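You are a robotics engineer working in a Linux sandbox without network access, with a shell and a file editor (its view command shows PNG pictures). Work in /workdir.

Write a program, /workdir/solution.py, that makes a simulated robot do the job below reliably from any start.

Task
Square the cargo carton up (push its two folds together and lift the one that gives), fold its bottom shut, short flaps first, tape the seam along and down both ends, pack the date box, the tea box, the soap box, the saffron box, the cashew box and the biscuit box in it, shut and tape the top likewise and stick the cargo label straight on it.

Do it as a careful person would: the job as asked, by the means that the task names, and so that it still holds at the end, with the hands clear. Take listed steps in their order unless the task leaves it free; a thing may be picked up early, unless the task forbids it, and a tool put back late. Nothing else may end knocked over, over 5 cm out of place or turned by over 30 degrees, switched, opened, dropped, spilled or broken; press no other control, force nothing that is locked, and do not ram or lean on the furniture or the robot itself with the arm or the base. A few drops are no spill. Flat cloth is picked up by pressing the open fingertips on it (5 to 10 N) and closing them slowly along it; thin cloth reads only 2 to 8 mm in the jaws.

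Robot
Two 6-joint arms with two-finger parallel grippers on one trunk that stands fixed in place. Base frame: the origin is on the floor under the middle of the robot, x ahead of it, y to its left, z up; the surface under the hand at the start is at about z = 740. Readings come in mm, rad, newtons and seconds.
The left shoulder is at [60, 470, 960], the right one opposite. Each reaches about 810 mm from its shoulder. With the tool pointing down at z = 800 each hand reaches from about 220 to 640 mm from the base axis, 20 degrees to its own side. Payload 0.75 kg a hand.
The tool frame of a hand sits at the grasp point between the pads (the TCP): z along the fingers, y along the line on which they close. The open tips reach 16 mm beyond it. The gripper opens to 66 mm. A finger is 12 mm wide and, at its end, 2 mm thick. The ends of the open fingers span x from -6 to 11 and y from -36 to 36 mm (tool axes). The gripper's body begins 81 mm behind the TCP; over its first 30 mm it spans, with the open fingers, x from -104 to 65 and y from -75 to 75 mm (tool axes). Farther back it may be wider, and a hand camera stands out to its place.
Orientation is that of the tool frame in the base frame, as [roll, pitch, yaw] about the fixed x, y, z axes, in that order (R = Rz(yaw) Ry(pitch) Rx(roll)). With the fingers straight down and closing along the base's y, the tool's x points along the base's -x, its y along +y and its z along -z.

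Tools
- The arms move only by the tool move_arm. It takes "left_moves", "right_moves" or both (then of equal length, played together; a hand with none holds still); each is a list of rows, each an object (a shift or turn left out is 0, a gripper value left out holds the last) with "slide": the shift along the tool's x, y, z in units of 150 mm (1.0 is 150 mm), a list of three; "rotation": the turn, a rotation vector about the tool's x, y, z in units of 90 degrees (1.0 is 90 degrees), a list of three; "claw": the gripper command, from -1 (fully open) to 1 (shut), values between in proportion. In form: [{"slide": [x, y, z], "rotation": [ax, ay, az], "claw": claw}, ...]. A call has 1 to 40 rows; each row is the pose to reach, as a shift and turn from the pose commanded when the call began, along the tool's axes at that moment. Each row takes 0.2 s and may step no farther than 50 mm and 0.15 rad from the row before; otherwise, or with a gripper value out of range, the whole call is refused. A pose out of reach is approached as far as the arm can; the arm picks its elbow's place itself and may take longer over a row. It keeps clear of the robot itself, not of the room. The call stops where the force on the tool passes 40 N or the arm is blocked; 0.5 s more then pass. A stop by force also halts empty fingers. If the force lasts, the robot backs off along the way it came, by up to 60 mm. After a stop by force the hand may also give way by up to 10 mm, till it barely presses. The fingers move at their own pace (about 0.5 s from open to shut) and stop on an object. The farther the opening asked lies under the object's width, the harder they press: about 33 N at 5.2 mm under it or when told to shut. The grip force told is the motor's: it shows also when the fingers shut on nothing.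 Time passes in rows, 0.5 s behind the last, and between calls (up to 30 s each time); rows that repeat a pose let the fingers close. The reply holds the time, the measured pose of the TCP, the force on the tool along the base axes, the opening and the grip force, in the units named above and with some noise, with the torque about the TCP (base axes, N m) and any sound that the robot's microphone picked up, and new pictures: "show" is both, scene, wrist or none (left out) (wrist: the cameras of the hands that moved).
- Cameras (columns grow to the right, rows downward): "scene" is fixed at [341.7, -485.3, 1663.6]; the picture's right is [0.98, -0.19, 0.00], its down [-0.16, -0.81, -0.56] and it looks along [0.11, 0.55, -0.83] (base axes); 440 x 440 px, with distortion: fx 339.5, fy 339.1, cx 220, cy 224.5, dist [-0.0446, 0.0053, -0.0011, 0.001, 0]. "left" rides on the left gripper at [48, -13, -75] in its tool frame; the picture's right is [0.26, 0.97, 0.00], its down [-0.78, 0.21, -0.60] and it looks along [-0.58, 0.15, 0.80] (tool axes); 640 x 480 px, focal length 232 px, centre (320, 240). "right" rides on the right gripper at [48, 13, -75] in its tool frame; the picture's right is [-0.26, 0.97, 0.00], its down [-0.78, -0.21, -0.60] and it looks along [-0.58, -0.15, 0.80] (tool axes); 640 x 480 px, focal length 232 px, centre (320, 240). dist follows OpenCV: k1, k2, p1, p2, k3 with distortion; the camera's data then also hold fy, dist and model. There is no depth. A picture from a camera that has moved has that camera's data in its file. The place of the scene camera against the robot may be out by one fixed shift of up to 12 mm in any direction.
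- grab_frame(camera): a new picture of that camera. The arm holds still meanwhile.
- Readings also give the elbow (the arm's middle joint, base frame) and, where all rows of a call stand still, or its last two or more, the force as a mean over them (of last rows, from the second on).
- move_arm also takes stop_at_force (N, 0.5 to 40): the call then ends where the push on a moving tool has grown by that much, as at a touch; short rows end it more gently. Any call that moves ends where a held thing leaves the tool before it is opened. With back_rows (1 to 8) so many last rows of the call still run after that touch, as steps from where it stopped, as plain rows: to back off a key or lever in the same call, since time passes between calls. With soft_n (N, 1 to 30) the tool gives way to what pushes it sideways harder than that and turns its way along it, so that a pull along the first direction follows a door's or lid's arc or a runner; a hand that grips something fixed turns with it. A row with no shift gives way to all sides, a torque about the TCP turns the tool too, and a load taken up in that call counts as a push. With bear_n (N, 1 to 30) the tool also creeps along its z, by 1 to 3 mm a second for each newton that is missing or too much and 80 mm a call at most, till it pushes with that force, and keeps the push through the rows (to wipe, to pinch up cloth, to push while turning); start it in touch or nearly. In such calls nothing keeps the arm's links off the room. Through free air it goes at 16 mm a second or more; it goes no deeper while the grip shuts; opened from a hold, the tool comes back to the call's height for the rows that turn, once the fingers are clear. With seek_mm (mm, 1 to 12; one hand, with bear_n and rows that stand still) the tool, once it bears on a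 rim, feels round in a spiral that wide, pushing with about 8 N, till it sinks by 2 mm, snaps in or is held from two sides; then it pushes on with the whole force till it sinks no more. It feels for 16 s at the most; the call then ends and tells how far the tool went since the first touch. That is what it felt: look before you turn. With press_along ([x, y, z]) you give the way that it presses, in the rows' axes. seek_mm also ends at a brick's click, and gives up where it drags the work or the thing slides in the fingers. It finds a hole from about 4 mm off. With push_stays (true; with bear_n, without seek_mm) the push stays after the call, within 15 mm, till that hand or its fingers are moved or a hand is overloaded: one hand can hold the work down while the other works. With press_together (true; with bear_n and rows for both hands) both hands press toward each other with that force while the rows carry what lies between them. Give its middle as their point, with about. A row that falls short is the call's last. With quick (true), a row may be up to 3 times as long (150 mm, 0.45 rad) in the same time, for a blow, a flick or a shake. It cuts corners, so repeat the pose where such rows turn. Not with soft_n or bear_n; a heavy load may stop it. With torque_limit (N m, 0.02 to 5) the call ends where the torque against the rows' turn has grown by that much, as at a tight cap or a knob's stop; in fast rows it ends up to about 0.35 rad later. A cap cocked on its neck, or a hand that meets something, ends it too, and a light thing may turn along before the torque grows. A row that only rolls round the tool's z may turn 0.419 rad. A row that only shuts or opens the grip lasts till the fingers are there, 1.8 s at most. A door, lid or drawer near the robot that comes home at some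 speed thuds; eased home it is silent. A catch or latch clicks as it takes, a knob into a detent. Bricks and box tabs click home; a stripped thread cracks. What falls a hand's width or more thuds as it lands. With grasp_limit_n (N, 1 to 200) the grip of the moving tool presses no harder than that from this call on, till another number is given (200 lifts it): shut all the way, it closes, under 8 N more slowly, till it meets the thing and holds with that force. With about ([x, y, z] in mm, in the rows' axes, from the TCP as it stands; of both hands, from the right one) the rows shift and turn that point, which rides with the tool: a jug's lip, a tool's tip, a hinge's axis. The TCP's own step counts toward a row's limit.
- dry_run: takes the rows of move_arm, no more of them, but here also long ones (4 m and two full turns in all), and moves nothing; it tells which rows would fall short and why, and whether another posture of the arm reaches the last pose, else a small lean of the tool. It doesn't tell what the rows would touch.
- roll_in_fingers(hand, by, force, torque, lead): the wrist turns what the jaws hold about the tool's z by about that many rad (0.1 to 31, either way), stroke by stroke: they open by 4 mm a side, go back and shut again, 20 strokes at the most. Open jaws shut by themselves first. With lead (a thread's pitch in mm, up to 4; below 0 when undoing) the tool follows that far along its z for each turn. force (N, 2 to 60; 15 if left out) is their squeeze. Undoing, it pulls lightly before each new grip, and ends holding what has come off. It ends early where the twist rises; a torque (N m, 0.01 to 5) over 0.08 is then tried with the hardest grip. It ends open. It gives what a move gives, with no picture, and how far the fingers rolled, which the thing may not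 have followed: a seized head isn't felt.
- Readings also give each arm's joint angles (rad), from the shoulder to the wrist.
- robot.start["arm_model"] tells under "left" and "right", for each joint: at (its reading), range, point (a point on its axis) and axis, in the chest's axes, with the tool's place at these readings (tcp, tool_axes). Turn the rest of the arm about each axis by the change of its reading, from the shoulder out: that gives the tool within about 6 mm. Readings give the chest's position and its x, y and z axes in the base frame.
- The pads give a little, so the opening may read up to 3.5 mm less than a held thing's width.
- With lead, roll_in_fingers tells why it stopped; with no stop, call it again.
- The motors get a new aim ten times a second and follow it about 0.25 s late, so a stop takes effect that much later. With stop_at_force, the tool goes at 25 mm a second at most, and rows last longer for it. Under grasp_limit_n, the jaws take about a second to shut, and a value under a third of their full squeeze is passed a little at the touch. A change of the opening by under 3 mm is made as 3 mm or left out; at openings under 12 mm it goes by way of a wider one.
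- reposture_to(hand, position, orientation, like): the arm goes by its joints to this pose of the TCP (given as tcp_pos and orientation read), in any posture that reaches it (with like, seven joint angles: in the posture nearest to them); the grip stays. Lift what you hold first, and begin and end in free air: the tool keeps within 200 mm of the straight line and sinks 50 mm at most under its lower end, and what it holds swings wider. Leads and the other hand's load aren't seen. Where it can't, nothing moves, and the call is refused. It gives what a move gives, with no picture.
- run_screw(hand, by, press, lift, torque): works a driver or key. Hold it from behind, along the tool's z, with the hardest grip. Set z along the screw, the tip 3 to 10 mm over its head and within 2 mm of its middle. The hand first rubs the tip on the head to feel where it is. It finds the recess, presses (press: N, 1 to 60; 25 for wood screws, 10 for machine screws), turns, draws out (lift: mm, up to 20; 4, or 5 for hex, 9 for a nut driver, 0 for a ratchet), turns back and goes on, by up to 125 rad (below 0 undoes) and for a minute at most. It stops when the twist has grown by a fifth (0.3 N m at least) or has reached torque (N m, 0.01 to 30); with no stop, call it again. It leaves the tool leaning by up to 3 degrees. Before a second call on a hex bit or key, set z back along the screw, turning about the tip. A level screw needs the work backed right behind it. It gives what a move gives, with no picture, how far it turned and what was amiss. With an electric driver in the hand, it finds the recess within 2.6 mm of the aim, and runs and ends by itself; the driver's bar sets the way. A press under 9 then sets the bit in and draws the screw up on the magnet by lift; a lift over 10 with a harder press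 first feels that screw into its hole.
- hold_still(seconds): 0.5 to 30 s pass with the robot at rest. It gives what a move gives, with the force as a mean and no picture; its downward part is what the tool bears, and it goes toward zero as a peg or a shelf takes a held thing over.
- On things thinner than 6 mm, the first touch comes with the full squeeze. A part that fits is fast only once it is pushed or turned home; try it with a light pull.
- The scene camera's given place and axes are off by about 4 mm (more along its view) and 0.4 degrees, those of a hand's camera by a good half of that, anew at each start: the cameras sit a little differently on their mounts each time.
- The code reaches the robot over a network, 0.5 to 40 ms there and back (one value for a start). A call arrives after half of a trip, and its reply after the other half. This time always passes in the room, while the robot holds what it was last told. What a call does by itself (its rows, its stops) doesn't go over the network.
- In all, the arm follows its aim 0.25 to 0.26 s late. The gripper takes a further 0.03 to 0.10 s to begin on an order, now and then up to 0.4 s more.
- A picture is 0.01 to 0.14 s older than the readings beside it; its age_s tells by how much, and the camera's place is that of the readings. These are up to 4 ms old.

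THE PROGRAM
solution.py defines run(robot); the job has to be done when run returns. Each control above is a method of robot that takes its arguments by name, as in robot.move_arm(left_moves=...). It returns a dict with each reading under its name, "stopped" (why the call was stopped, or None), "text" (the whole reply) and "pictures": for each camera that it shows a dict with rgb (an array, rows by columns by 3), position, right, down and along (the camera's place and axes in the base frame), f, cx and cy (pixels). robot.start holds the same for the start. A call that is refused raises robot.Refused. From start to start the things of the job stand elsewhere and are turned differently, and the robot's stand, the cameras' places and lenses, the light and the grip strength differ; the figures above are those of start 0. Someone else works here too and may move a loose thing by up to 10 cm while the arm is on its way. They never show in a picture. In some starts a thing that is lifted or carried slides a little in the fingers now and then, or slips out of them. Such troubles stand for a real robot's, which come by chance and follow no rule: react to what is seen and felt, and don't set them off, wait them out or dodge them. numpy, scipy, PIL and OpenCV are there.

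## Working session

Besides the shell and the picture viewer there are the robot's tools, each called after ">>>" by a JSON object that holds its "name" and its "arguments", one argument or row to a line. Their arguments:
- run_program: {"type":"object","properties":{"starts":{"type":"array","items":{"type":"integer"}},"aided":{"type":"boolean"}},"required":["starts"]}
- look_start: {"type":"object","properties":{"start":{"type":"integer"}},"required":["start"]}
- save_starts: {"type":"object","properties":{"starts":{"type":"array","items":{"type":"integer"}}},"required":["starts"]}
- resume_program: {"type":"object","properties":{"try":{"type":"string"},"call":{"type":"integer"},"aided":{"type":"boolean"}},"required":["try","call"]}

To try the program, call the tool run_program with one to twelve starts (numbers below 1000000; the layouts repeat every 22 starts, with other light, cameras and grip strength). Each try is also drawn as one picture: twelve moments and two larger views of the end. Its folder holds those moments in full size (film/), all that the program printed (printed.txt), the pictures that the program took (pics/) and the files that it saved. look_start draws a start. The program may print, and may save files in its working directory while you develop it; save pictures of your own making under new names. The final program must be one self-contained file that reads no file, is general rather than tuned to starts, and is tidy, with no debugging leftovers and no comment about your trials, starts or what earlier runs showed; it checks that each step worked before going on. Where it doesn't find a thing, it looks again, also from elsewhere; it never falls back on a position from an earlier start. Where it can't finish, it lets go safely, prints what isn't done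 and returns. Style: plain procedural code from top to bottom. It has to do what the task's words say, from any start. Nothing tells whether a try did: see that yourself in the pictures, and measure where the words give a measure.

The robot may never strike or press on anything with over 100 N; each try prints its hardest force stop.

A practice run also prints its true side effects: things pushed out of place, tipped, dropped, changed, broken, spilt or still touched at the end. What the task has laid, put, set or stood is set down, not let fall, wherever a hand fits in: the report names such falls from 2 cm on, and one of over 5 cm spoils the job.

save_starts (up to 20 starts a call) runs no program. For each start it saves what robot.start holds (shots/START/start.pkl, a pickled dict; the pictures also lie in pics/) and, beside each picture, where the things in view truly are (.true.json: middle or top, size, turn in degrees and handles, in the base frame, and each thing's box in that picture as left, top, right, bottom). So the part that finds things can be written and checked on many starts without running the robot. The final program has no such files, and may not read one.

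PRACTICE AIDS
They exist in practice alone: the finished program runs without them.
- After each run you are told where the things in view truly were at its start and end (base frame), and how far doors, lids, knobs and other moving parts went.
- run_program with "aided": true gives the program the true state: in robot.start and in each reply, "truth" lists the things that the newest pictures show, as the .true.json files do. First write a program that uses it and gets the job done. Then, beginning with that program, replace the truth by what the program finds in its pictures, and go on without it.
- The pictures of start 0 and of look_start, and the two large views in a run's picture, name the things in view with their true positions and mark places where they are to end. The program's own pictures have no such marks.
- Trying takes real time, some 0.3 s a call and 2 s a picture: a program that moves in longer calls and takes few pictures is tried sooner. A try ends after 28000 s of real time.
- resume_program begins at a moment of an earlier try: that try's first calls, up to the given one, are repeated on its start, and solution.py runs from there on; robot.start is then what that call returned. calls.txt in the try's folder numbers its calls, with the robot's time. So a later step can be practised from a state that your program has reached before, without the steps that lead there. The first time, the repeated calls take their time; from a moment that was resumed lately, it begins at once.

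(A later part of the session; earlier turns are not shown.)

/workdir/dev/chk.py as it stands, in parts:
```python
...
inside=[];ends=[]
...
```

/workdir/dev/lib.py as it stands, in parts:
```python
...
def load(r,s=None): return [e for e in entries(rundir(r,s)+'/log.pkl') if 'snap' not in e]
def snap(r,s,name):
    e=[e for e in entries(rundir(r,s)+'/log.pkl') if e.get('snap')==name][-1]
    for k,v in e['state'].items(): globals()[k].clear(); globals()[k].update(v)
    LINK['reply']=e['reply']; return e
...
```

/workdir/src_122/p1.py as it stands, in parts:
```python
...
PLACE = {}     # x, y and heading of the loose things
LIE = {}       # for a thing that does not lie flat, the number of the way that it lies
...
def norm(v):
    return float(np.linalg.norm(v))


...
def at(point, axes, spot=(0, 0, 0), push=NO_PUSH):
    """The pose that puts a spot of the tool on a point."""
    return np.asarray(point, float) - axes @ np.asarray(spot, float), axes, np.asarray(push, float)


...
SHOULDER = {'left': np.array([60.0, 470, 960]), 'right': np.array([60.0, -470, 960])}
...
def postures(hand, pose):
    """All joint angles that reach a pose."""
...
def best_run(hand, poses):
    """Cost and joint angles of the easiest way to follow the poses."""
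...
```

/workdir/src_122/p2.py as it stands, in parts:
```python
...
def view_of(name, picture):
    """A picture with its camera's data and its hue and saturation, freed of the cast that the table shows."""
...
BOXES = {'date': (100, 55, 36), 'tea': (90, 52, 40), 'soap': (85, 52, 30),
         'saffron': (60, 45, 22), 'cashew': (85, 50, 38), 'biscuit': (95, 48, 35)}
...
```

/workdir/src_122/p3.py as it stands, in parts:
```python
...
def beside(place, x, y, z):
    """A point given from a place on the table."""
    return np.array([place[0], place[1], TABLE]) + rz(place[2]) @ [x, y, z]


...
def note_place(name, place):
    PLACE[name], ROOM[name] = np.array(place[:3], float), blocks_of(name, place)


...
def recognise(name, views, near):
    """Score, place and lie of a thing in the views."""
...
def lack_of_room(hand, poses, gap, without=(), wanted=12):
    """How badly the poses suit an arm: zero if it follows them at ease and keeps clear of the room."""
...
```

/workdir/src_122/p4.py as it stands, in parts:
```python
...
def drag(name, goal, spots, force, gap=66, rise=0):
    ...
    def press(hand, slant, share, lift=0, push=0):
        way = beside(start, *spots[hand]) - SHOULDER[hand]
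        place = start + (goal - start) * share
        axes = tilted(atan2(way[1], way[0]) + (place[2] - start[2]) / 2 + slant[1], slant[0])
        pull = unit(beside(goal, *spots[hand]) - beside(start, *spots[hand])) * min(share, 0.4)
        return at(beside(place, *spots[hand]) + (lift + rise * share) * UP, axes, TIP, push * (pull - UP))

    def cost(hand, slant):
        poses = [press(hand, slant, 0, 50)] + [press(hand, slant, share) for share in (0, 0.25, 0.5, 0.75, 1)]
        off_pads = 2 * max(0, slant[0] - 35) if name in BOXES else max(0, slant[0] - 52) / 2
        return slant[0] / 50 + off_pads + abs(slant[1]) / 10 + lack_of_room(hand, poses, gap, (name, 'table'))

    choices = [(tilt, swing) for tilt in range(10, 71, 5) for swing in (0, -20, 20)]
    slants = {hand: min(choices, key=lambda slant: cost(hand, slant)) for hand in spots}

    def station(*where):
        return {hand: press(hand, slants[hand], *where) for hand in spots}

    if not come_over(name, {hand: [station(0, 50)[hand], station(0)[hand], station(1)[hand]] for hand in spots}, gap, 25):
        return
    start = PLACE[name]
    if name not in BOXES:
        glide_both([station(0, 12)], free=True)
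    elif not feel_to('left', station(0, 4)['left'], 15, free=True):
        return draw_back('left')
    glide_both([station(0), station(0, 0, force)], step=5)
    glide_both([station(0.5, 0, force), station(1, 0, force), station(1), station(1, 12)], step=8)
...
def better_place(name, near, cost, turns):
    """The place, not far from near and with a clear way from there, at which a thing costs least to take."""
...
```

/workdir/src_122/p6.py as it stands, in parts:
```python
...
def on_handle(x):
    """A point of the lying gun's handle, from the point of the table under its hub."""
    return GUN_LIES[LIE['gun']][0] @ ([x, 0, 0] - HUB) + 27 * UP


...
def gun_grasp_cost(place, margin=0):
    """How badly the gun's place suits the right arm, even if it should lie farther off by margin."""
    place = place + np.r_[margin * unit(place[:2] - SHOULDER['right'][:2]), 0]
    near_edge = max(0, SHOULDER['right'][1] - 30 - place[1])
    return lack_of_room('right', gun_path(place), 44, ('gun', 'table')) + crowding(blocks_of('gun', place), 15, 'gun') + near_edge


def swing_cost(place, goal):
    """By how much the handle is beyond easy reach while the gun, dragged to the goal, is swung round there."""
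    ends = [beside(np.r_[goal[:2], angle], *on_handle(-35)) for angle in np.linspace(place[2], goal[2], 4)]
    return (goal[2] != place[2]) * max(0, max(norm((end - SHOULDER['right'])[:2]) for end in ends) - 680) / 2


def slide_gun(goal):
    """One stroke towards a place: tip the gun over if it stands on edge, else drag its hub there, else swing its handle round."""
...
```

>>> {"name": "run_program", "arguments": {
  "starts": [211],
  "aided": true
}}

```text
start 211: the program ran to its end; ended at 641 s after 258 calls; force stops 0; side effects: none; picture: runs/123_start211/film.png
truly, at the start (base frame, mm): date box middle [479.0, 538.0, 758.0], turned 166.0 degrees; cargo carton inside top [425.0, 135.0, 828.0], turned -90.0 degrees; tea box middle [357.0, 393.0, 760.0], turned 179.0 degrees; soap box middle [395.0, 310.0, 755.0], turned -21.0 degrees; saffron box middle [651.0, 513.0, 751.0], turned -160.0 degrees; cashew box middle [545.0, 437.0, 759.0], turned -111.0 degrees; biscuit box middle [653.0, 427.0, 757.0], turned 173.0 degrees; cargo label middle [370.0, -265.0, 815.0], turned -90.0 degrees; cargo carton back bottom flap middle [376.0, -35.0, 752.0], turned to 0.0 degrees (shut 90.0, open 0.0); cargo carton front bottom flap middle [376.0, 135.0, 742.0], turned to 0.0 degrees (shut 90.0, open 0.0); cargo carton back wall middle [470.0, -35.0, 752.0], turned to 178.0 degrees (shut 90.0, open 0.0); cargo carton left bottom flap middle [380.0, 170.0, 749.0], turned to 0.0 degrees (shut 90.0, open 0.0); cargo carton left wall middle [470.0, 170.0, 749.0], turned to 2.0 degrees (shut 90.0, open 0.0); label feeder middle [396.0, -265.0, 777.0], turned -90.0 degrees; cargo carton back top flap middle [564.0, -35.0, 752.0], turned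 to 0.0 degrees (shut 90.0, open 0.0); cargo carton front top flap middle [564.0, 135.0, 742.0], turned to 0.0 degrees (shut 90.0, open 0.0)
truly, at the end (base frame, mm): cargo carton middle [341.0, -105.0, 876.0], turned -33.0 degrees; date box middle [479.0, 538.0, 758.0], turned 166.0 degrees; cargo carton inside top [389.0, -32.0, 921.0], turned -33.0 degrees; tea box middle [357.0, 393.0, 760.0], turned 179.0 degrees; soap box middle [395.0, 310.0, 755.0], turned -21.0 degrees; saffron box middle [651.0, 513.0, 751.0], turned -160.0 degrees; cashew box middle [545.0, 437.0, 759.0], turned -111.0 degrees; biscuit box middle [653.0, 427.0, 757.0], turned 173.0 degrees; cargo label middle [370.0, -265.0, 815.0], turned -90.0 degrees; cargo carton right wall middle [494.0, -100.0, 876.0], turned to 87.8 degrees (shut 90.0, open 0.0); cargo carton right bottom flap middle [458.0, -76.0, 923.0], turned to 90.0 degrees (shut 90.0, open 0.0); cargo carton front bottom flap middle [365.0, -69.0, 927.0], turned to 90.2 degrees (shut 90.0, open 0.0); cargo carton right top flap middle [493.0, -100.0, 787.0], turned to 1.4 degrees (shut 90.0, open 0.0); cargo carton back bottom flap middle [418.0, 1.0, 927.0], turned to 90.3 degrees (shut 90.0, open 0.0); label feeder middle [396.0, -265.0, 777.0], turned -90.0 degrees; red tape gun middle [623.0, -367.0, 769.0], turned 80.0 degrees
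truly, parts that move: cargo carton back bottom flap turns from 90 (shut) to 0 (open) degrees: 0 at the start, -2.6 to 90.3 on the way, 90.3 at the end; cargo carton front bottom flap turns from 90 (shut) to 0 (open) degrees: 0 at the start, -1.5 to 90.3 on the way, 90.2 at the end; cargo carton back wall turns from 90 (shut) to 0 (open) degrees: 178 at the start, 45 to 178 on the way, 92.2 at the end; cargo carton left bottom flap turns from 90 (shut) to 0 (open) degrees: 0 at the start, 0 to 113 on the way, 90 at the end; cargo carton left wall turns from 90 (shut) to 0 (open) degrees: 2 at the start, 2 to 108.6 on the way, 87.8 at the end; cargo carton back top flap turns from 90 (shut) to 0 (open) degrees: 0 at the start, -3 to 0.2 on the way, 0.2 at the end; cargo carton front top flap turns from 90 (shut) to 0 (open) degrees: 0 at the start, 0 to 8.4 on the way, 0.9 at the end; cargo carton left top flap turns from 90 (shut) to 0 (open) degrees: 0 at the start, 0 to 0 on the way, 0 at the end
Taping is broken off, as the tape gun slipped.
```

```bash
cd /workdir; sed -n 60,126p src/p3.py; cat dev/tiles.py; cat dev/lib.py | head -30; python dev/tiles.py 122_start211 4 400 238_scene 239_right 242_right 251_scene 254_scene 255_right 261_scene 262_right; cut -c1-200 runs/123_start211/out.txt | tail -40
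```

```text
        CAL.update(offsets(values))
        for hand in HANDS:
            resync(hand)
        if all(agreement([view for view in views if view['name'] == name], placed(blocks, values), masks) > 0.75 for name in CAL):
            note_place('carton', values)
            return
    need(False, 'the views of the flat carton do not agree')


def sweep(hand, variant=0):
    """Views of the hand's half of the table."""
    views = []
    for x in (260, 440, 620):
        spot = np.array([x, -MIRROR[hand] * (380, 200, 520)[variant], TABLE])
        views += look(hand, spot + [(320 - x) * 0.6, 0, 340], spot, (0, 1, 0))
    return views


def look_at(hand, name, place):
    """A near view of a thing from above."""
    spot = np.mean([c for c, _, _ in blocks_of(name, place)[:2]], 0)
    towards = (SHOULDER[hand] - spot) * [0.2, 0.2, 0]
    return look(hand, spot + towards + (260 if name == 'gun' else 210) * UP, spot, rz(place[2])[:, 0])


def recognise(name, views, near):
    """Score, place and lie of a thing in the views."""
    others = [b for other in THINGS if other != name and other in PLACE for b in ROOM.get(other, ())]
    best = find(views, *THINGS[name][0], near, others) + (0,)
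    for lie in range(1, len(THINGS[name])):
        if best[0] < 0.8:
            score, place = find(views, *THINGS[name][lie], near, others)
            best = max(best, (score - 0.05, place, lie), key=lambda x: x[0])
    return best


def locate(name, hand, views=()):
    """Find a thing in the views or, if they are unclear or show it tipped over, in new ones. Tells how far it was off."""
    known, lay = PLACE.get(name), LIE.get(name, 0)
    score, place, lie = recognise(name, views, known)
    finds = [(score if lie == lay else min(score, 0.5), place, lie)]
    for attempt in range(6):
        score, place, LIE[name] = finds[-1]
        if score > 0.6:
            break
        views = sweep(hand, attempt // 2) + shoot('scene') if attempt % 2 else look_at(hand, name, place)
        finds.append(recognise(name, views, known if attempt % 2 else place))
    score, place, LIE[name] = max(finds, key=lambda x: x[0])
    need(score > 0.42, 'the %s is nowhere to be seen' % name)
    if known is not None:
        place[2] = known[2] + wrap(place[2] - known[2], 180 if name in BOXES else 360)
    note_place(name, place)
    return np.inf if known is None or LIE[name] != lay else norm(place - known)


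def come_over(name, paths, gap, leeway=13):
    """Bring the hands to the starts of their paths and look again. Tells whether the thing still lies where it was."""
    for hand, path in paths.items():
        travel(hand, *path, gap=gap)
    hover = aim_of(hand)
    if locate(name, hand, shoot('scene', *paths)) > leeway:
        return False
    PLACE.setdefault(name + ' at first', PLACE[name])
    if aim_of(hand) is not hover:
        travel(hand, *path, gap=gap)
    return missed(hand) < 15

import sys,cv2,numpy as np
d=sys.argv[1]; cols=int(sys.argv[2]); W=int(sys.argv[3]); T=[]
for n in sys.argv[4:]:
    im=cv2.imread(f'/workdir/runs/{d}/pics/{n}.png')
    if im.shape[1]==440: im=np.pad(im[30:360],((0,0),(0,0),(0,0)))
    im=cv2.resize(im,(W,W*3//4),interpolation=cv2.INTER_AREA if im.shape[1]>W else cv2.INTER_CUBIC); cv2.putText(im,n,(4,16),0,0.5,(0,255,255),2); T.append(im)
while len(T)%cols: T.append(np.zeros_like(T[0]))
cv2.imwrite('/workdir/v.png',np.vstack([np.hstack(T[i:i+cols]) for i in range(0,len(T),cols)]))
import pickle,glob,json,time,sys,os
for _f in sorted(glob.glob('/workdir/src/p*.py')): exec(compile(open(_f).read(),_f,'exec'))
from PIL import Image, ImageDraw
np.set_printoptions(precision=1,suppress=True,linewidth=200)
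def entries(path):
    with open(path,'rb') as f:
        while True:
            try: yield pickle.load(f)
            except EOFError: return
def rundir(r,s=None):
    if r=='-': r=sorted(glob.glob('/workdir/runs/*'))[-1].split('/')[-1][:3]
    return glob.glob('/workdir/runs/%s_start%s'%(r,'*' if s is None else s))[0]
def starts(r): return sorted(int(d.split('start')[1]) for d in glob.glob('/workdir/runs/%s_start*'%rundir(r).split('/')[-1][:3]))
def load(r,s=None): return [e for e in entries(rundir(r,s)+'/log.pkl') if 'snap' not in e]
def snap(r,s,name):
    e=[e for e in entries(rundir(r,s)+'/log.pkl') if e.get('snap')==name][-1]
    for k,v in e['state'].items(): globals()[k].clear(); globals()[k].update(v)
    LINK['reply']=e['reply']; return e
def views_of(L,cams=None):
    V=[]
    for e in L:
        LINK['reply']=e
        for n,p in e['cams'].items():
            if cams and n not in cams: continue
            rgb=cv2.imdecode(p['rgb'],1); V.append(view_of(n,dict(p,rgb=rgb))); V[-1].update(n=e['n'],rgb=rgb)
    return V
def truths(L):
    T={}
    for e in L: T.update({t['name']:t for t in e.get('truth',[])})
    return T
120 see trap_short_flaps [393.9 -21.2 876.8] 147 skew 3 [48 -3 95 -1] moved 7 err [ 0.8 -0.   0.8] 0.6 true wall [87.7] tilt 90 lb58 rb111
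123 !! shut_flaps/trap_short_flaps:1408 stopped in row 13 (left hand): the held thing left the tool; the commanded pose is now the measured one 
124 !! shut_flaps/trap_short_flaps:1408 stopped in row 1 (left hand): the held thing left the tool; the commanded pose is now the measured one 
130 see fold_second_long_flap [390.4 -32.  876.8] 146 skew 3 [90  4 90 35] moved 11 err [-6.2 -6.5  0.8] -0.6 true wall [87.7] tilt 90 bb35 lb88 rb89
138 see fold_first_long_flap [392.  -33.2 876.8] 147 skew 2 [90 90 90 20] moved 2 err [3.  2.5 0.8] 0.3 true wall [87.7] tilt 90 bb16 fb90 lb90 ft8 rb90
145 see shut_flaps [393.2 -35.2 876.8] 147 skew 1 [88 55 88 54] moved 2 err [2.6 0.2 0.8] 0.1 true wall [88.0] tilt 90 bb53 fb53 lb89 rb89
145 == tape1 320 s
154 gun [-0.1 -5.2 -1.2 -1.5  0.3  4.9] score 0.69 gap 22 [ 5.  -3.6  2.9]
156 !! tape_seam/lay_tape/travel:486 stopped in row 24 (right hand): the held thing left the tool; the commanded pose is now the measured one 
156 NEED tape_seam/lay_tape/need:2134 the tape gun slipped
165 locate gun lie 0 [ 707.9 -177.7  139.2] off 135 err [-3.2  2.8  0.2] calls 2
172 see tape_holds [387.1 -30.2 876.8] 146 skew 2 [88 55 88 56] moved 8 err [-0.3  2.5  0.8] -0.5 true wall [88.0] tilt 90 bb53 fb53 lb89 rb89
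181 see tape_holds [386.8 -31.6 876.8] 147 skew 2 [88 51 88 50] moved 1 err [-0.2  0.8  0.8] -0.3 true wall [88.0] tilt 90 bb53 fb53 lb89 rb89
183 tape False [0.03, 0.16, 0.0, 0.0, 0.0, 0.2, 0.14, 0.0, 0.0]
183 drag gun [ 707.9 -177.7  139.2] [ 547.9 -237.7  139.2]
192 drag gun [ 547.8 -238.6  139. ] [ 547.8 -238.6   88.2]
201 locate gun lie 0 [ 598.6 -229.9   68.7] off 55 err [ 2.9  3.2 -0.3] calls 0
210 gun [-0.4 -4.6 -1.3 -1.   0.2  5.3] score 0.66 gap 22 [ 5.2 -2.9  2.2]
213 gun [ 0.  -5.2 -1.1  0.1  0.8  6. ] score 0.65 gap 22 [ 7.2 -1.4  3.3]
216 see lay_tape [388.4 -34.7 876.8] 146 skew -1 [88 56 88 55] moved 3 err [ 4.3 -4.2  0.8] -0.7 true wall [88.0] tilt 90 bb53 fb53 lb89 rb89
222 see lay_tape [387.9 -35.9 876.8] 147 skew 0 [90 90 90 90] moved 1 err [ 4.3 -4.1  0.8] -0.3 true wall [87.7] tilt 90 bb90 fb90 lb90 rb90
223 roll [-136  -52   82    9] [-123    1  -52] F [-6 -2 -4] rip 
224 roll [-123   -5   72    9] [-109   -5    1] F [-4 -1 -4] riprip 
225 roll [-97  22  78] [-99   1  21] F [-2 -8 -1]  
226 gun [ 0.3 -5.  -1.1  0.8  1.1  7.1] score 0.70 gap 22 [ 6.7 -1.2  3.3]
227 roll [-96  14  78   0   9] [-94   5   9] F [-1 -1  4]  
228 roll [15  9 80  3  9] [19  4  8] F [-1 -2  4] ripriprip 
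231 gun [ 0.3 -5.4 -1.1  0.7  1.   6.7] score 0.69 gap 22 [ 6.5 -2.2  4.4]
232 roll [104   7  38   2   8] [106   5   1] F [-5  6 -2] riprip 
234 roll [114   3  38   4   7] [122   4   1] F [-5  5 -2] rip 
235 roll [141 -13  39   2] [146   3 -18] F [-4  4 -6]  
236 roll [136 -15  38  -9] [126   5 -19] F [ 3  3 -6] rip 
237 roll [126 -59  38  -9   1] [125   3 -60] F [14 -7  0] rip 
238 roll [166 -74  70] [175   2 -71] F [-1  3 -4]  
239 roll [175 -20  75] [172   2 -19] F [-2  5 -7]  
242 !! tape_seam/put_gun_down/travel:486 None heard: snap
256 see tape_holds [387.7 -28.4 876.8] 147 skew 2 [89 90 90 91] moved 8 err [1.  1.8 0.8] 0.1 true wall [87.8] tilt 90 bb90 fb90 lb90 rb90
258 tape True [0.91, 0.91, 0.91, 0.91, 0.91, 0.91, 0.91, 0.91, 0.91, 0.91, 0.91, 0.91, 0.91, 0.91]
258 == flip 641 s
258 == end 641 s, cpu 181
```

View /workdir/v.png

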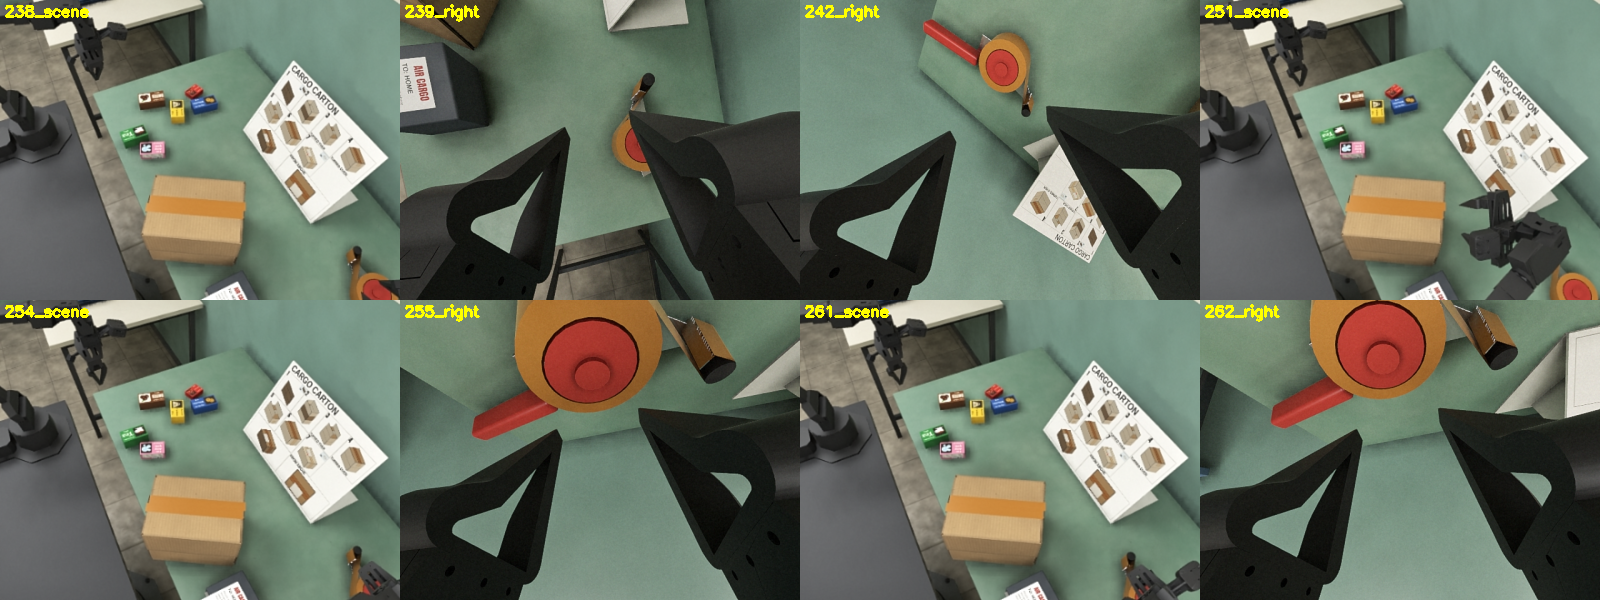

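```bash
cd /workdir; cat runs/122_start211/pics/262_right.json | head -c 900; echo; grep -n "def view_of" -A22 src/p2.py; grep -n "def note_place" -A10 src/p?.py; grep -n "^HUB\|^ROLLER" src/p?.py
```

```text
{"position": [576.3, -384.0, 913.1], "right": [0.1468, 0.9756, 0.1635], "down": [0.3034, -0.2017, 0.9313], "along": [0.9415, -0.0872, -0.3256], "f": 232.3, "cx": 320.0, "cy": 240.0, "age_s": 0.038}
13:def view_of(name, picture):
14-    """A picture with its camera's data and its hue and saturation, freed of the cast that the table shows."""
15-    soft = cv2.GaussianBlur(picture['rgb'].astype(np.float32), (0, 0), 0.7) + 6
16-    rg, gb, light = np.log(soft[..., 0] / soft[..., 1]), np.log(soft[..., 1] / soft[..., 2]), soft.max(2) - 6
17-    table = (rg < -0.08) & (rg > -0.4) & (gb > -0.05) & (gb < 0.3) & (light > 60)
18-    if table.sum() > 6000:
19-        CAST[name] = (np.median(rg[table]) + 0.2, np.median(gb[table]) - 0.13)
20-        light = light * 130 / np.clip(np.percentile(light[table], 75), 90, 190)
21-    rg, gb = rg - CAST[name][0], gb - CAST[name][1]
22-    return {'name': name, 'soft': soft, 'light': light, 'hue': np.degrees(np.arctan2(gb, rg)), 'sat': np.hypot(rg, gb), 'colours': {},
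23-            'eye': np.array(picture['position'], float), 'axes': np.column_stack([picture['right'], picture['down'], picture['along']]),
24-            'focus': np.array([picture['f'], picture.get('fy', picture['f'])]), 'centre': np.array([picture['cx'], picture['cy']]) - 0.5,
25-            'lens': np.array(picture.get('dist', np.zeros(5)), float), 'q': joints(name) if name in HANDS else None}
26-
27-
28-def shoot(*names):
29-    return [view_of(name, LINK['robot'].grab_frame(camera=name)['pictures'][name]) for name in names]
30-
31-
32-def colour(view, name):
33-    """How much each pixel is of a colour, from 0 to 1."""
34-    known, sat, light = view['colours'], view['sat'], view['light']
35-    if name not in known:
src/p3.py:30:def note_place(name, place):
src/p3.py-31-    PLACE[name], ROOM[name] = np.array(place[:3], float), blocks_of(name, place)
src/p3.py-32-
src/p3.py-33-
src/p3.py-34-def note_carton(**news):
src/p3.py-35-    CARTON.update(news)
src/p3.py-36-    ROOM['carton'] = carton_blocks(**CARTON)
src/p3.py-37-
src/p3.py-38-
src/p3.py-39-def calibrate():
src/p3.py-40-    """Work out the offsets of joints and cameras from views of the flat carton."""
src/p2.py:246:HUB, ROLLER = np.array([125, 26.4, 0]), np.array([230.4, -35, 0])  # from the middle of the gun's handle
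src/p2.py:249:HUB_FACE = [block(HUB + 24 * UP, rz(a), (37.7, 5, 1)) for a in range(0, 180, 15)]
```

```bash
cd /workdir; cat > dev/t39.py <<'E'
exec(open('/workdir/dev/lib.py').read())
snap('123',211,'flip')
def pv(n):
    d='/workdir/runs/122_start211/pics/'+n; j=json.load(open(d+'.json')); rgb=cv2.imread(d+'.png')[...,::-1].copy()
    v=view_of(n.split('_')[1],dict(j,rgb=rgb))
    if v['name']=='right':
        # joint angles from the camera's pose
        cam=np.column_stack([[-0.26,0.97,0],[-0.78,-0.21,-0.60],[-0.58,-0.15,0.80]]); R=v['axes']@np.linalg.inv(cam); U,_,Vt=np.linalg.svd(R); R=U@Vt
        qs=postures('right',at(v['eye'],R,(48,13,-75))); v['q']=qs[0] if qs else v['q']
    return v
print('home',PLACE['gun at first'],gun_grasp_cost(PLACE['gun at first']))
for names in (['238_scene','242_right'],['254_scene','255_right'],['261_scene','262_right']):
    s,p,l=recognise('gun',[pv(n) for n in names],np.array([680,-400,110.])); print(names,s,p,l)
    note_place('gun',p); LIE['gun']=0
    goal=better_place('gun',p,lambda goal: gun_grasp_cost(goal,15)+swing_cost(p,goal),range(-180,180,15))
    print(' cost',gun_grasp_cost(p),'goal',goal,gun_grasp_cost(goal,15),swing_cost(p,goal),'handle end',beside(p,*on_handle(-35)),norm((beside(p,*on_handle(-35))-SHOULDER['right'])[:2]))
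E
time python dev/t39.py
```

```text
home [ 617.3 -331.4   80.3] 0.8324851474947934
['238_scene', '242_right'] 0.91711736 [ 746.6 -411.   105.5] 0
 cost 1000.0 goal [ 666.6 -391.    60.5] 0.0781310344696351 0.0 handle end [ 814.8 -558.1  767. ] 759.8943293594934
['254_scene', '255_right'] 0.70691556 [ 744.8 -411.   105.7] 0
 cost 1000.0 goal [ 664.8 -391.    60.7] 0.0 0.0 handle end [ 813.5 -557.9  767. ] 758.6150517315035
['261_scene', '262_right'] 0.7313637 [ 667.6 -391.6  105.7] 0
 cost 1000.0 goal [ 607.6 -371.6   75.7] 0.0 0.0 handle end [ 736.3 -538.5  767. ] 679.760110409233
real	3m17.925s
user	3m16.443s
sys	0m0.201s
```

```bash
cd /workdir; cat > dev/t40.py <<'E'
exec(open('/workdir/dev/lib.py').read())
snap('123',211,'flip')
note_place('gun',np.array([667.6,-391.6,105.7])); LIE['gun']=0
def come_over(name,paths,gap,leeway=13):
    f=sys._getframe(1).f_locals; print(' slants',f['slants'],'cost',f['cost']('right',f['slants']['right']),'best_run',best_run('right',paths['right']))
    sl=f['slants']['right']; print(best_run('right',[f['press']('right',sl,0,50)]+[f['press']('right',sl,s) for s in (0,.25,.5,.75,1)])[1]); return False
t=time.time(); slide_gun(np.array([664.8,-391,60.7])); print(time.time()-t)
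E
time timeout 100 python dev/t40.py; uptime
```

```text
 slants {'right': (40, 0)} cost 3.722716268316428 best_run (inf, None)
[[ -5.   56.6  51.3  -0.   32.2   0. ]
 [ -5.   61.7  51.2  -0.   27.2   0. ]
 [ -5.5  54.7  65.6 -10.9  20.2  14.7]
 [ -5.3  48.8  77.9 -30.   16.   38.5]
 [ -4.2  43.8  88.5 -53.8  15.7  68.3]
 [ -1.8  39.6  97.4 -70.5  19.1  92.2]]
0.1225118637084961
 20:38:51 up 13:54,  0 users,  load average: 0.82, 0.58, 0.63
real	0m0.939s
user	0m0.933s
sys	0m0.103s
```

```bash
cd /workdir; python - <<'E'
s=open('src/p4.py').read()
old=s[s.index("    def cost(hand, slant):"):s.index("    choices = [")]
new='''    def stroke(hand, slant):
        return [press(hand, slant, 0, 50)] + [press(hand, slant, share) for share in (0, 0.25, 0.5, 0.75, 1)]

    def cost(hand, slant):
        off_pads = 2 * max(0, slant[0] - 35) if name in BOXES else max(0, slant[0] - 52) / 2
        return slant[0] / 50 + off_pads + abs(slant[1]) / 10 + lack_of_room(hand, stroke(hand, slant), gap, (name, 'table'))

'''
s=s.replace(old,new)
s=s.replace("{hand: [station(0, 50)[hand], station(0)[hand], station(1)[hand]] for hand in spots}","{hand: stroke(hand, slants[hand]) for hand in spots}")
open('src/p4.py','w').write(s)
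E
timeout 100 python dev/t40.py | head -3; cat dev/ends.py dev/chk.py; timeout 100 python dev/chk.py 122
```

```text
 slants {'right': (40, 0)} cost 3.722716268316428 best_run (np.float64(8.34634337674629), array([[ -5. ,  56.6,  51.3,  -0. ,  32.2,   0. ],
       [ -5. ,  61.7,  51.2,  -0. ,  27.2,   0. ],
       [ -5.5,  54.7,  65.6, -10.9,  20.2,  14.7],
"""Sheet of the last hand pictures of the tries of a run."""
import sys, glob, os, re
import numpy as np, cv2
run = sys.argv[1]; cam = sys.argv[2] if len(sys.argv) > 2 else 'left'; back = int(sys.argv[3]) if len(sys.argv) > 3 else 1
tiles = []
for d in sorted(glob.glob(f'/workdir/runs/{run}_start*'), key=lambda s: int(s.split('start')[-1])):
    fs = sorted(glob.glob(d + f'/pics/*_{cam}.png'), key=lambda s: int(os.path.basename(s).split('_')[0]))
    im = cv2.imread(fs[-back])
    im = cv2.resize(im, (480, 360), interpolation=cv2.INTER_AREA)
    cv2.putText(im, d.split('start')[-1] + ' ' + os.path.basename(fs[-back]), (5, 20), 0, 0.6, (0, 255, 255), 2)
    tiles.append(im)
while len(tiles) % 4: tiles.append(tiles[0] * 0)
cv2.imwrite('/workdir/v.png', np.vstack([np.hstack(tiles[i:i + 4]) for i in range(0, len(tiles), 4)]))
import glob,json,os,sys,numpy as np,cv2
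run=sys.argv[1]
def rz(a): a=np.radians(a); return np.array([[np.cos(a),-np.sin(a),0],[np.sin(a),np.cos(a),0],[0,0,1]])
inside=[];ends=[]
def tile(f,t,size,crop=None):
    im=cv2.imread(f)
    if crop is not None: im=im[crop[1]:crop[3],crop[0]:crop[2]]
    im=cv2.resize(im,size,interpolation=cv2.INTER_AREA); cv2.putText(im,t,(4,16),0,0.5,(0,255,255),2); return im
for d in sorted(glob.glob(f'/workdir/runs/{run}_start*'),key=lambda s:int(s.split('start')[-1])):
    s=d.split('start')[-1]; P=[]
    for f in sorted(glob.glob(d+'/pics/*.json'),key=lambda s:int(os.path.basename(s).split('_')[0])):
        if 'true' in f or 'scene' in f: continue
        j=json.load(open(f)); P.append((int(os.path.basename(f).split('_')[0]),'left' if 'left' in f else 'right',np.array(j['position']),np.array(j['along']),f[:-4]+'png',j))
    ins=[p for p in P if p[1]=='left' and np.linalg.norm(p[2]-[410,93,1045])<48 and p[3][2]<-0.7 and p[3][1]<-0.45]
    ins=[p for p in ins if np.linalg.norm(p[2]-np.median([q[2] for q in ins],0))<15]
    T={}
    for name,z in (('bottom',929),('top',845)):
        for cam,sg in (('left',1),('right',-1)):
            eye=np.array([399,-40,z])+rz(147)@[250*sg,-70*sg,110]; tg=np.array([399,-40,z])+rz(147)@[123*sg,0,-15]
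            c=[p for p in P if p[1]==cam and np.linalg.norm(p[2]-eye)<75 and (p[0]<ins[0][0])==(name=='bottom') and p[0]>130 and p[3]@((tg-p[2])/np.linalg.norm(tg-p[2]))>0.75]
            T[name,cam]=c
            if c:
                p=c[-1]; j=p[5]; q=(tg-p[2])@np.column_stack([j['right'],j['down'],j['along']]); u=(q[:2]/q[2]*232+[320,240]).astype(int)
                u=np.clip(u,120,[520,360]); ends.append(tile(p[4],'%s %s %s'%(s,name,cam[0]),(230,230),(u[0]-120,u[1]-120,u[0]+120,u[1]+120)))
            else: ends.append(np.zeros((230,230,3),np.uint8))
    print(s,'inside',len(ins),np.diff([p[0] for p in ins]),'first',ins[0][0],'tape views',[len(v) for v in T.values()],'last',P[-1][0]-ins[-1][0])
    inside.append(tile(ins[-1][4],s,(440,330)))
cv2.imwrite('/workdir/v.png',np.vstack([np.hstack(inside[i:i+4]) for i in range(0,12,4)]))
cv2.imwrite('/workdir/v2.png',np.vstack([np.hstack(ends[i:i+8]) for i in range(0,48,8)]))
208 inside 7 [19 19 19 19 29 19] first 266 tape views [2, 2, 2, 2] last 164
209 inside 7 [19 19 19 19 19 19] first 256 tape views [2, 2, 2, 2] last 145
210 inside 8 [29 11 21 19 19 22 19] first 270 tape views [2, 2, 2, 2] last 150
Traceback (most recent call last):
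  File "/workdir/dev/chk.py", line 20, in <module>
    c=[p for p in P if p[1]==cam and np.linalg.norm(p[2]-eye)<75 and (p[0]<ins[0][0])==(name=='bottom') and p[0]>130 and p[3]@((tg-p[2])/np.linalg.norm(tg-p[2]))>0.75]
                                                                           ~~~^^^
IndexError: list index out of range
```

View /workdir/v.png

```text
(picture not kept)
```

View /workdir/v2.png

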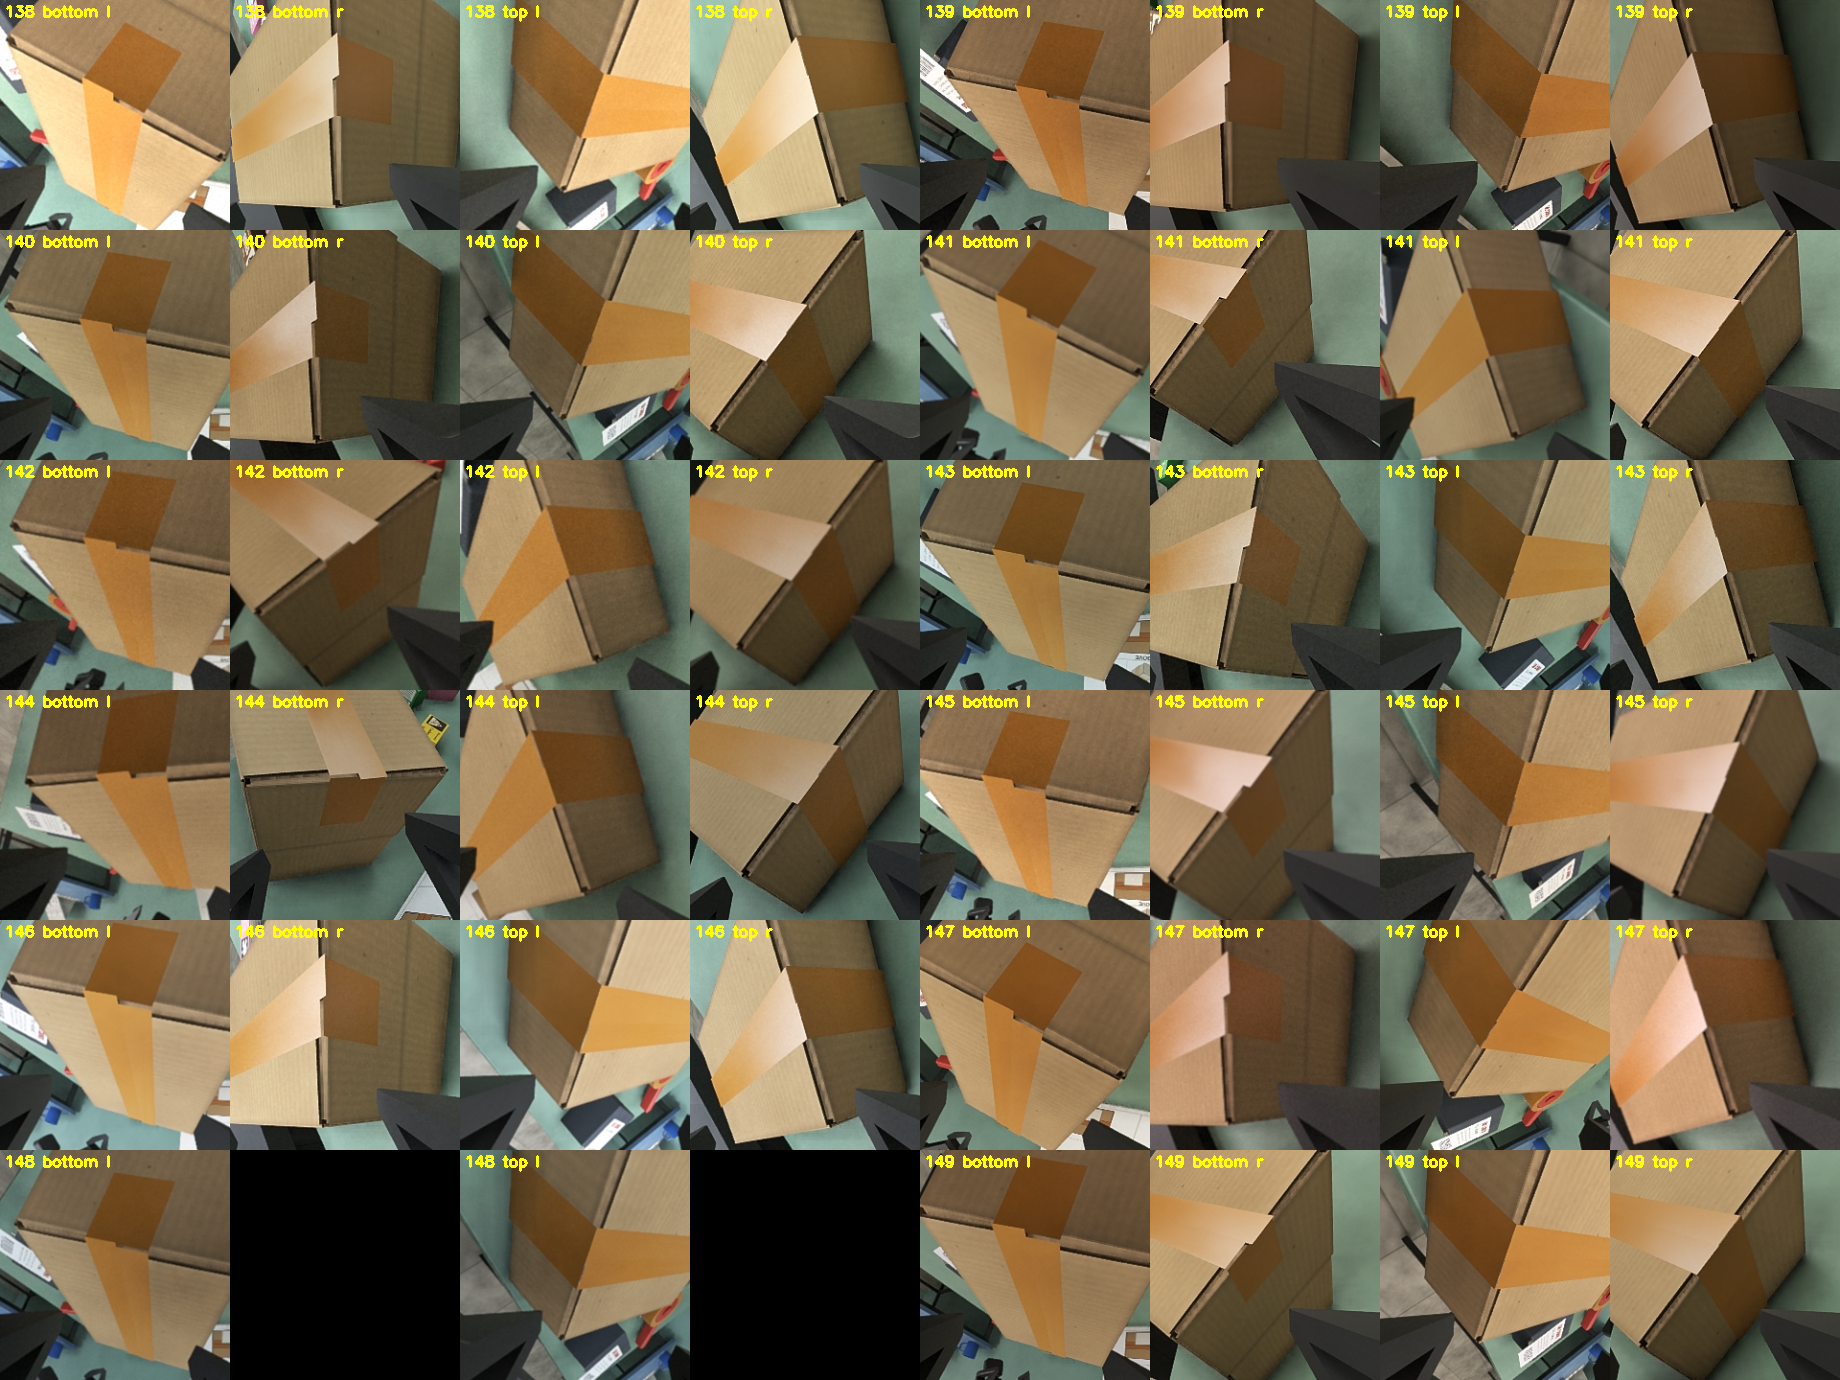

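```bash
cd /workdir; python - <<'E'
s=open('dev/chk.py').read()
s=s.replace("    ins=[p for p in ins if np.linalg.norm","    if len(ins)<3: print(s,'unfinished'); continue\n    ins=[p for p in ins if np.linalg.norm")
s=s.replace("cv2.imwrite('/workdir/v.png'","while len(inside)<12: inside.append(inside[0]*0)\nwhile len(ends)<48: ends.append(ends[0]*0)\ncv2.imwrite('/workdir/v.png'")
open('dev/chk.py','w').write(s)
E
rm -f v.png v2.png; timeout 100 python dev/chk.py 122
```

```text
208 inside 7 [19 19 19 19 29 19] first 266 tape views [2, 2, 2, 2] last 164
209 inside 7 [19 19 19 19 19 19] first 256 tape views [2, 2, 2, 2] last 145
210 inside 8 [29 11 21 19 19 22 19] first 270 tape views [2, 2, 2, 2] last 150
211 unfinished
212 inside 7 [19 19 19 19 19 19] first 254 tape views [2, 2, 2, 2] last 144
213 inside 7 [19 30 19 19 19 19] first 252 tape views [2, 2, 2, 2] last 144
214 inside 7 [19 19 22 19 22 28] first 271 tape views [2, 0, 2, 2] last 146
215 inside 7 [19 19 19 19 19 19] first 250 tape views [2, 2, 2, 2] last 146
216 inside 7 [19 32 19 19 19 21] first 254 tape views [2, 2, 2, 2] last 143
217 inside 7 [19 19 19 19 19 19] first 268 tape views [2, 2, 2, 2] last 151
218 inside 7 [19 19 19 19 28 22] first 259 tape views [2, 2, 2, 2] last 142
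219 inside 7 [19 19 19 19 19 19] first 254 tape views [2, 2, 2, 2] last 147
```

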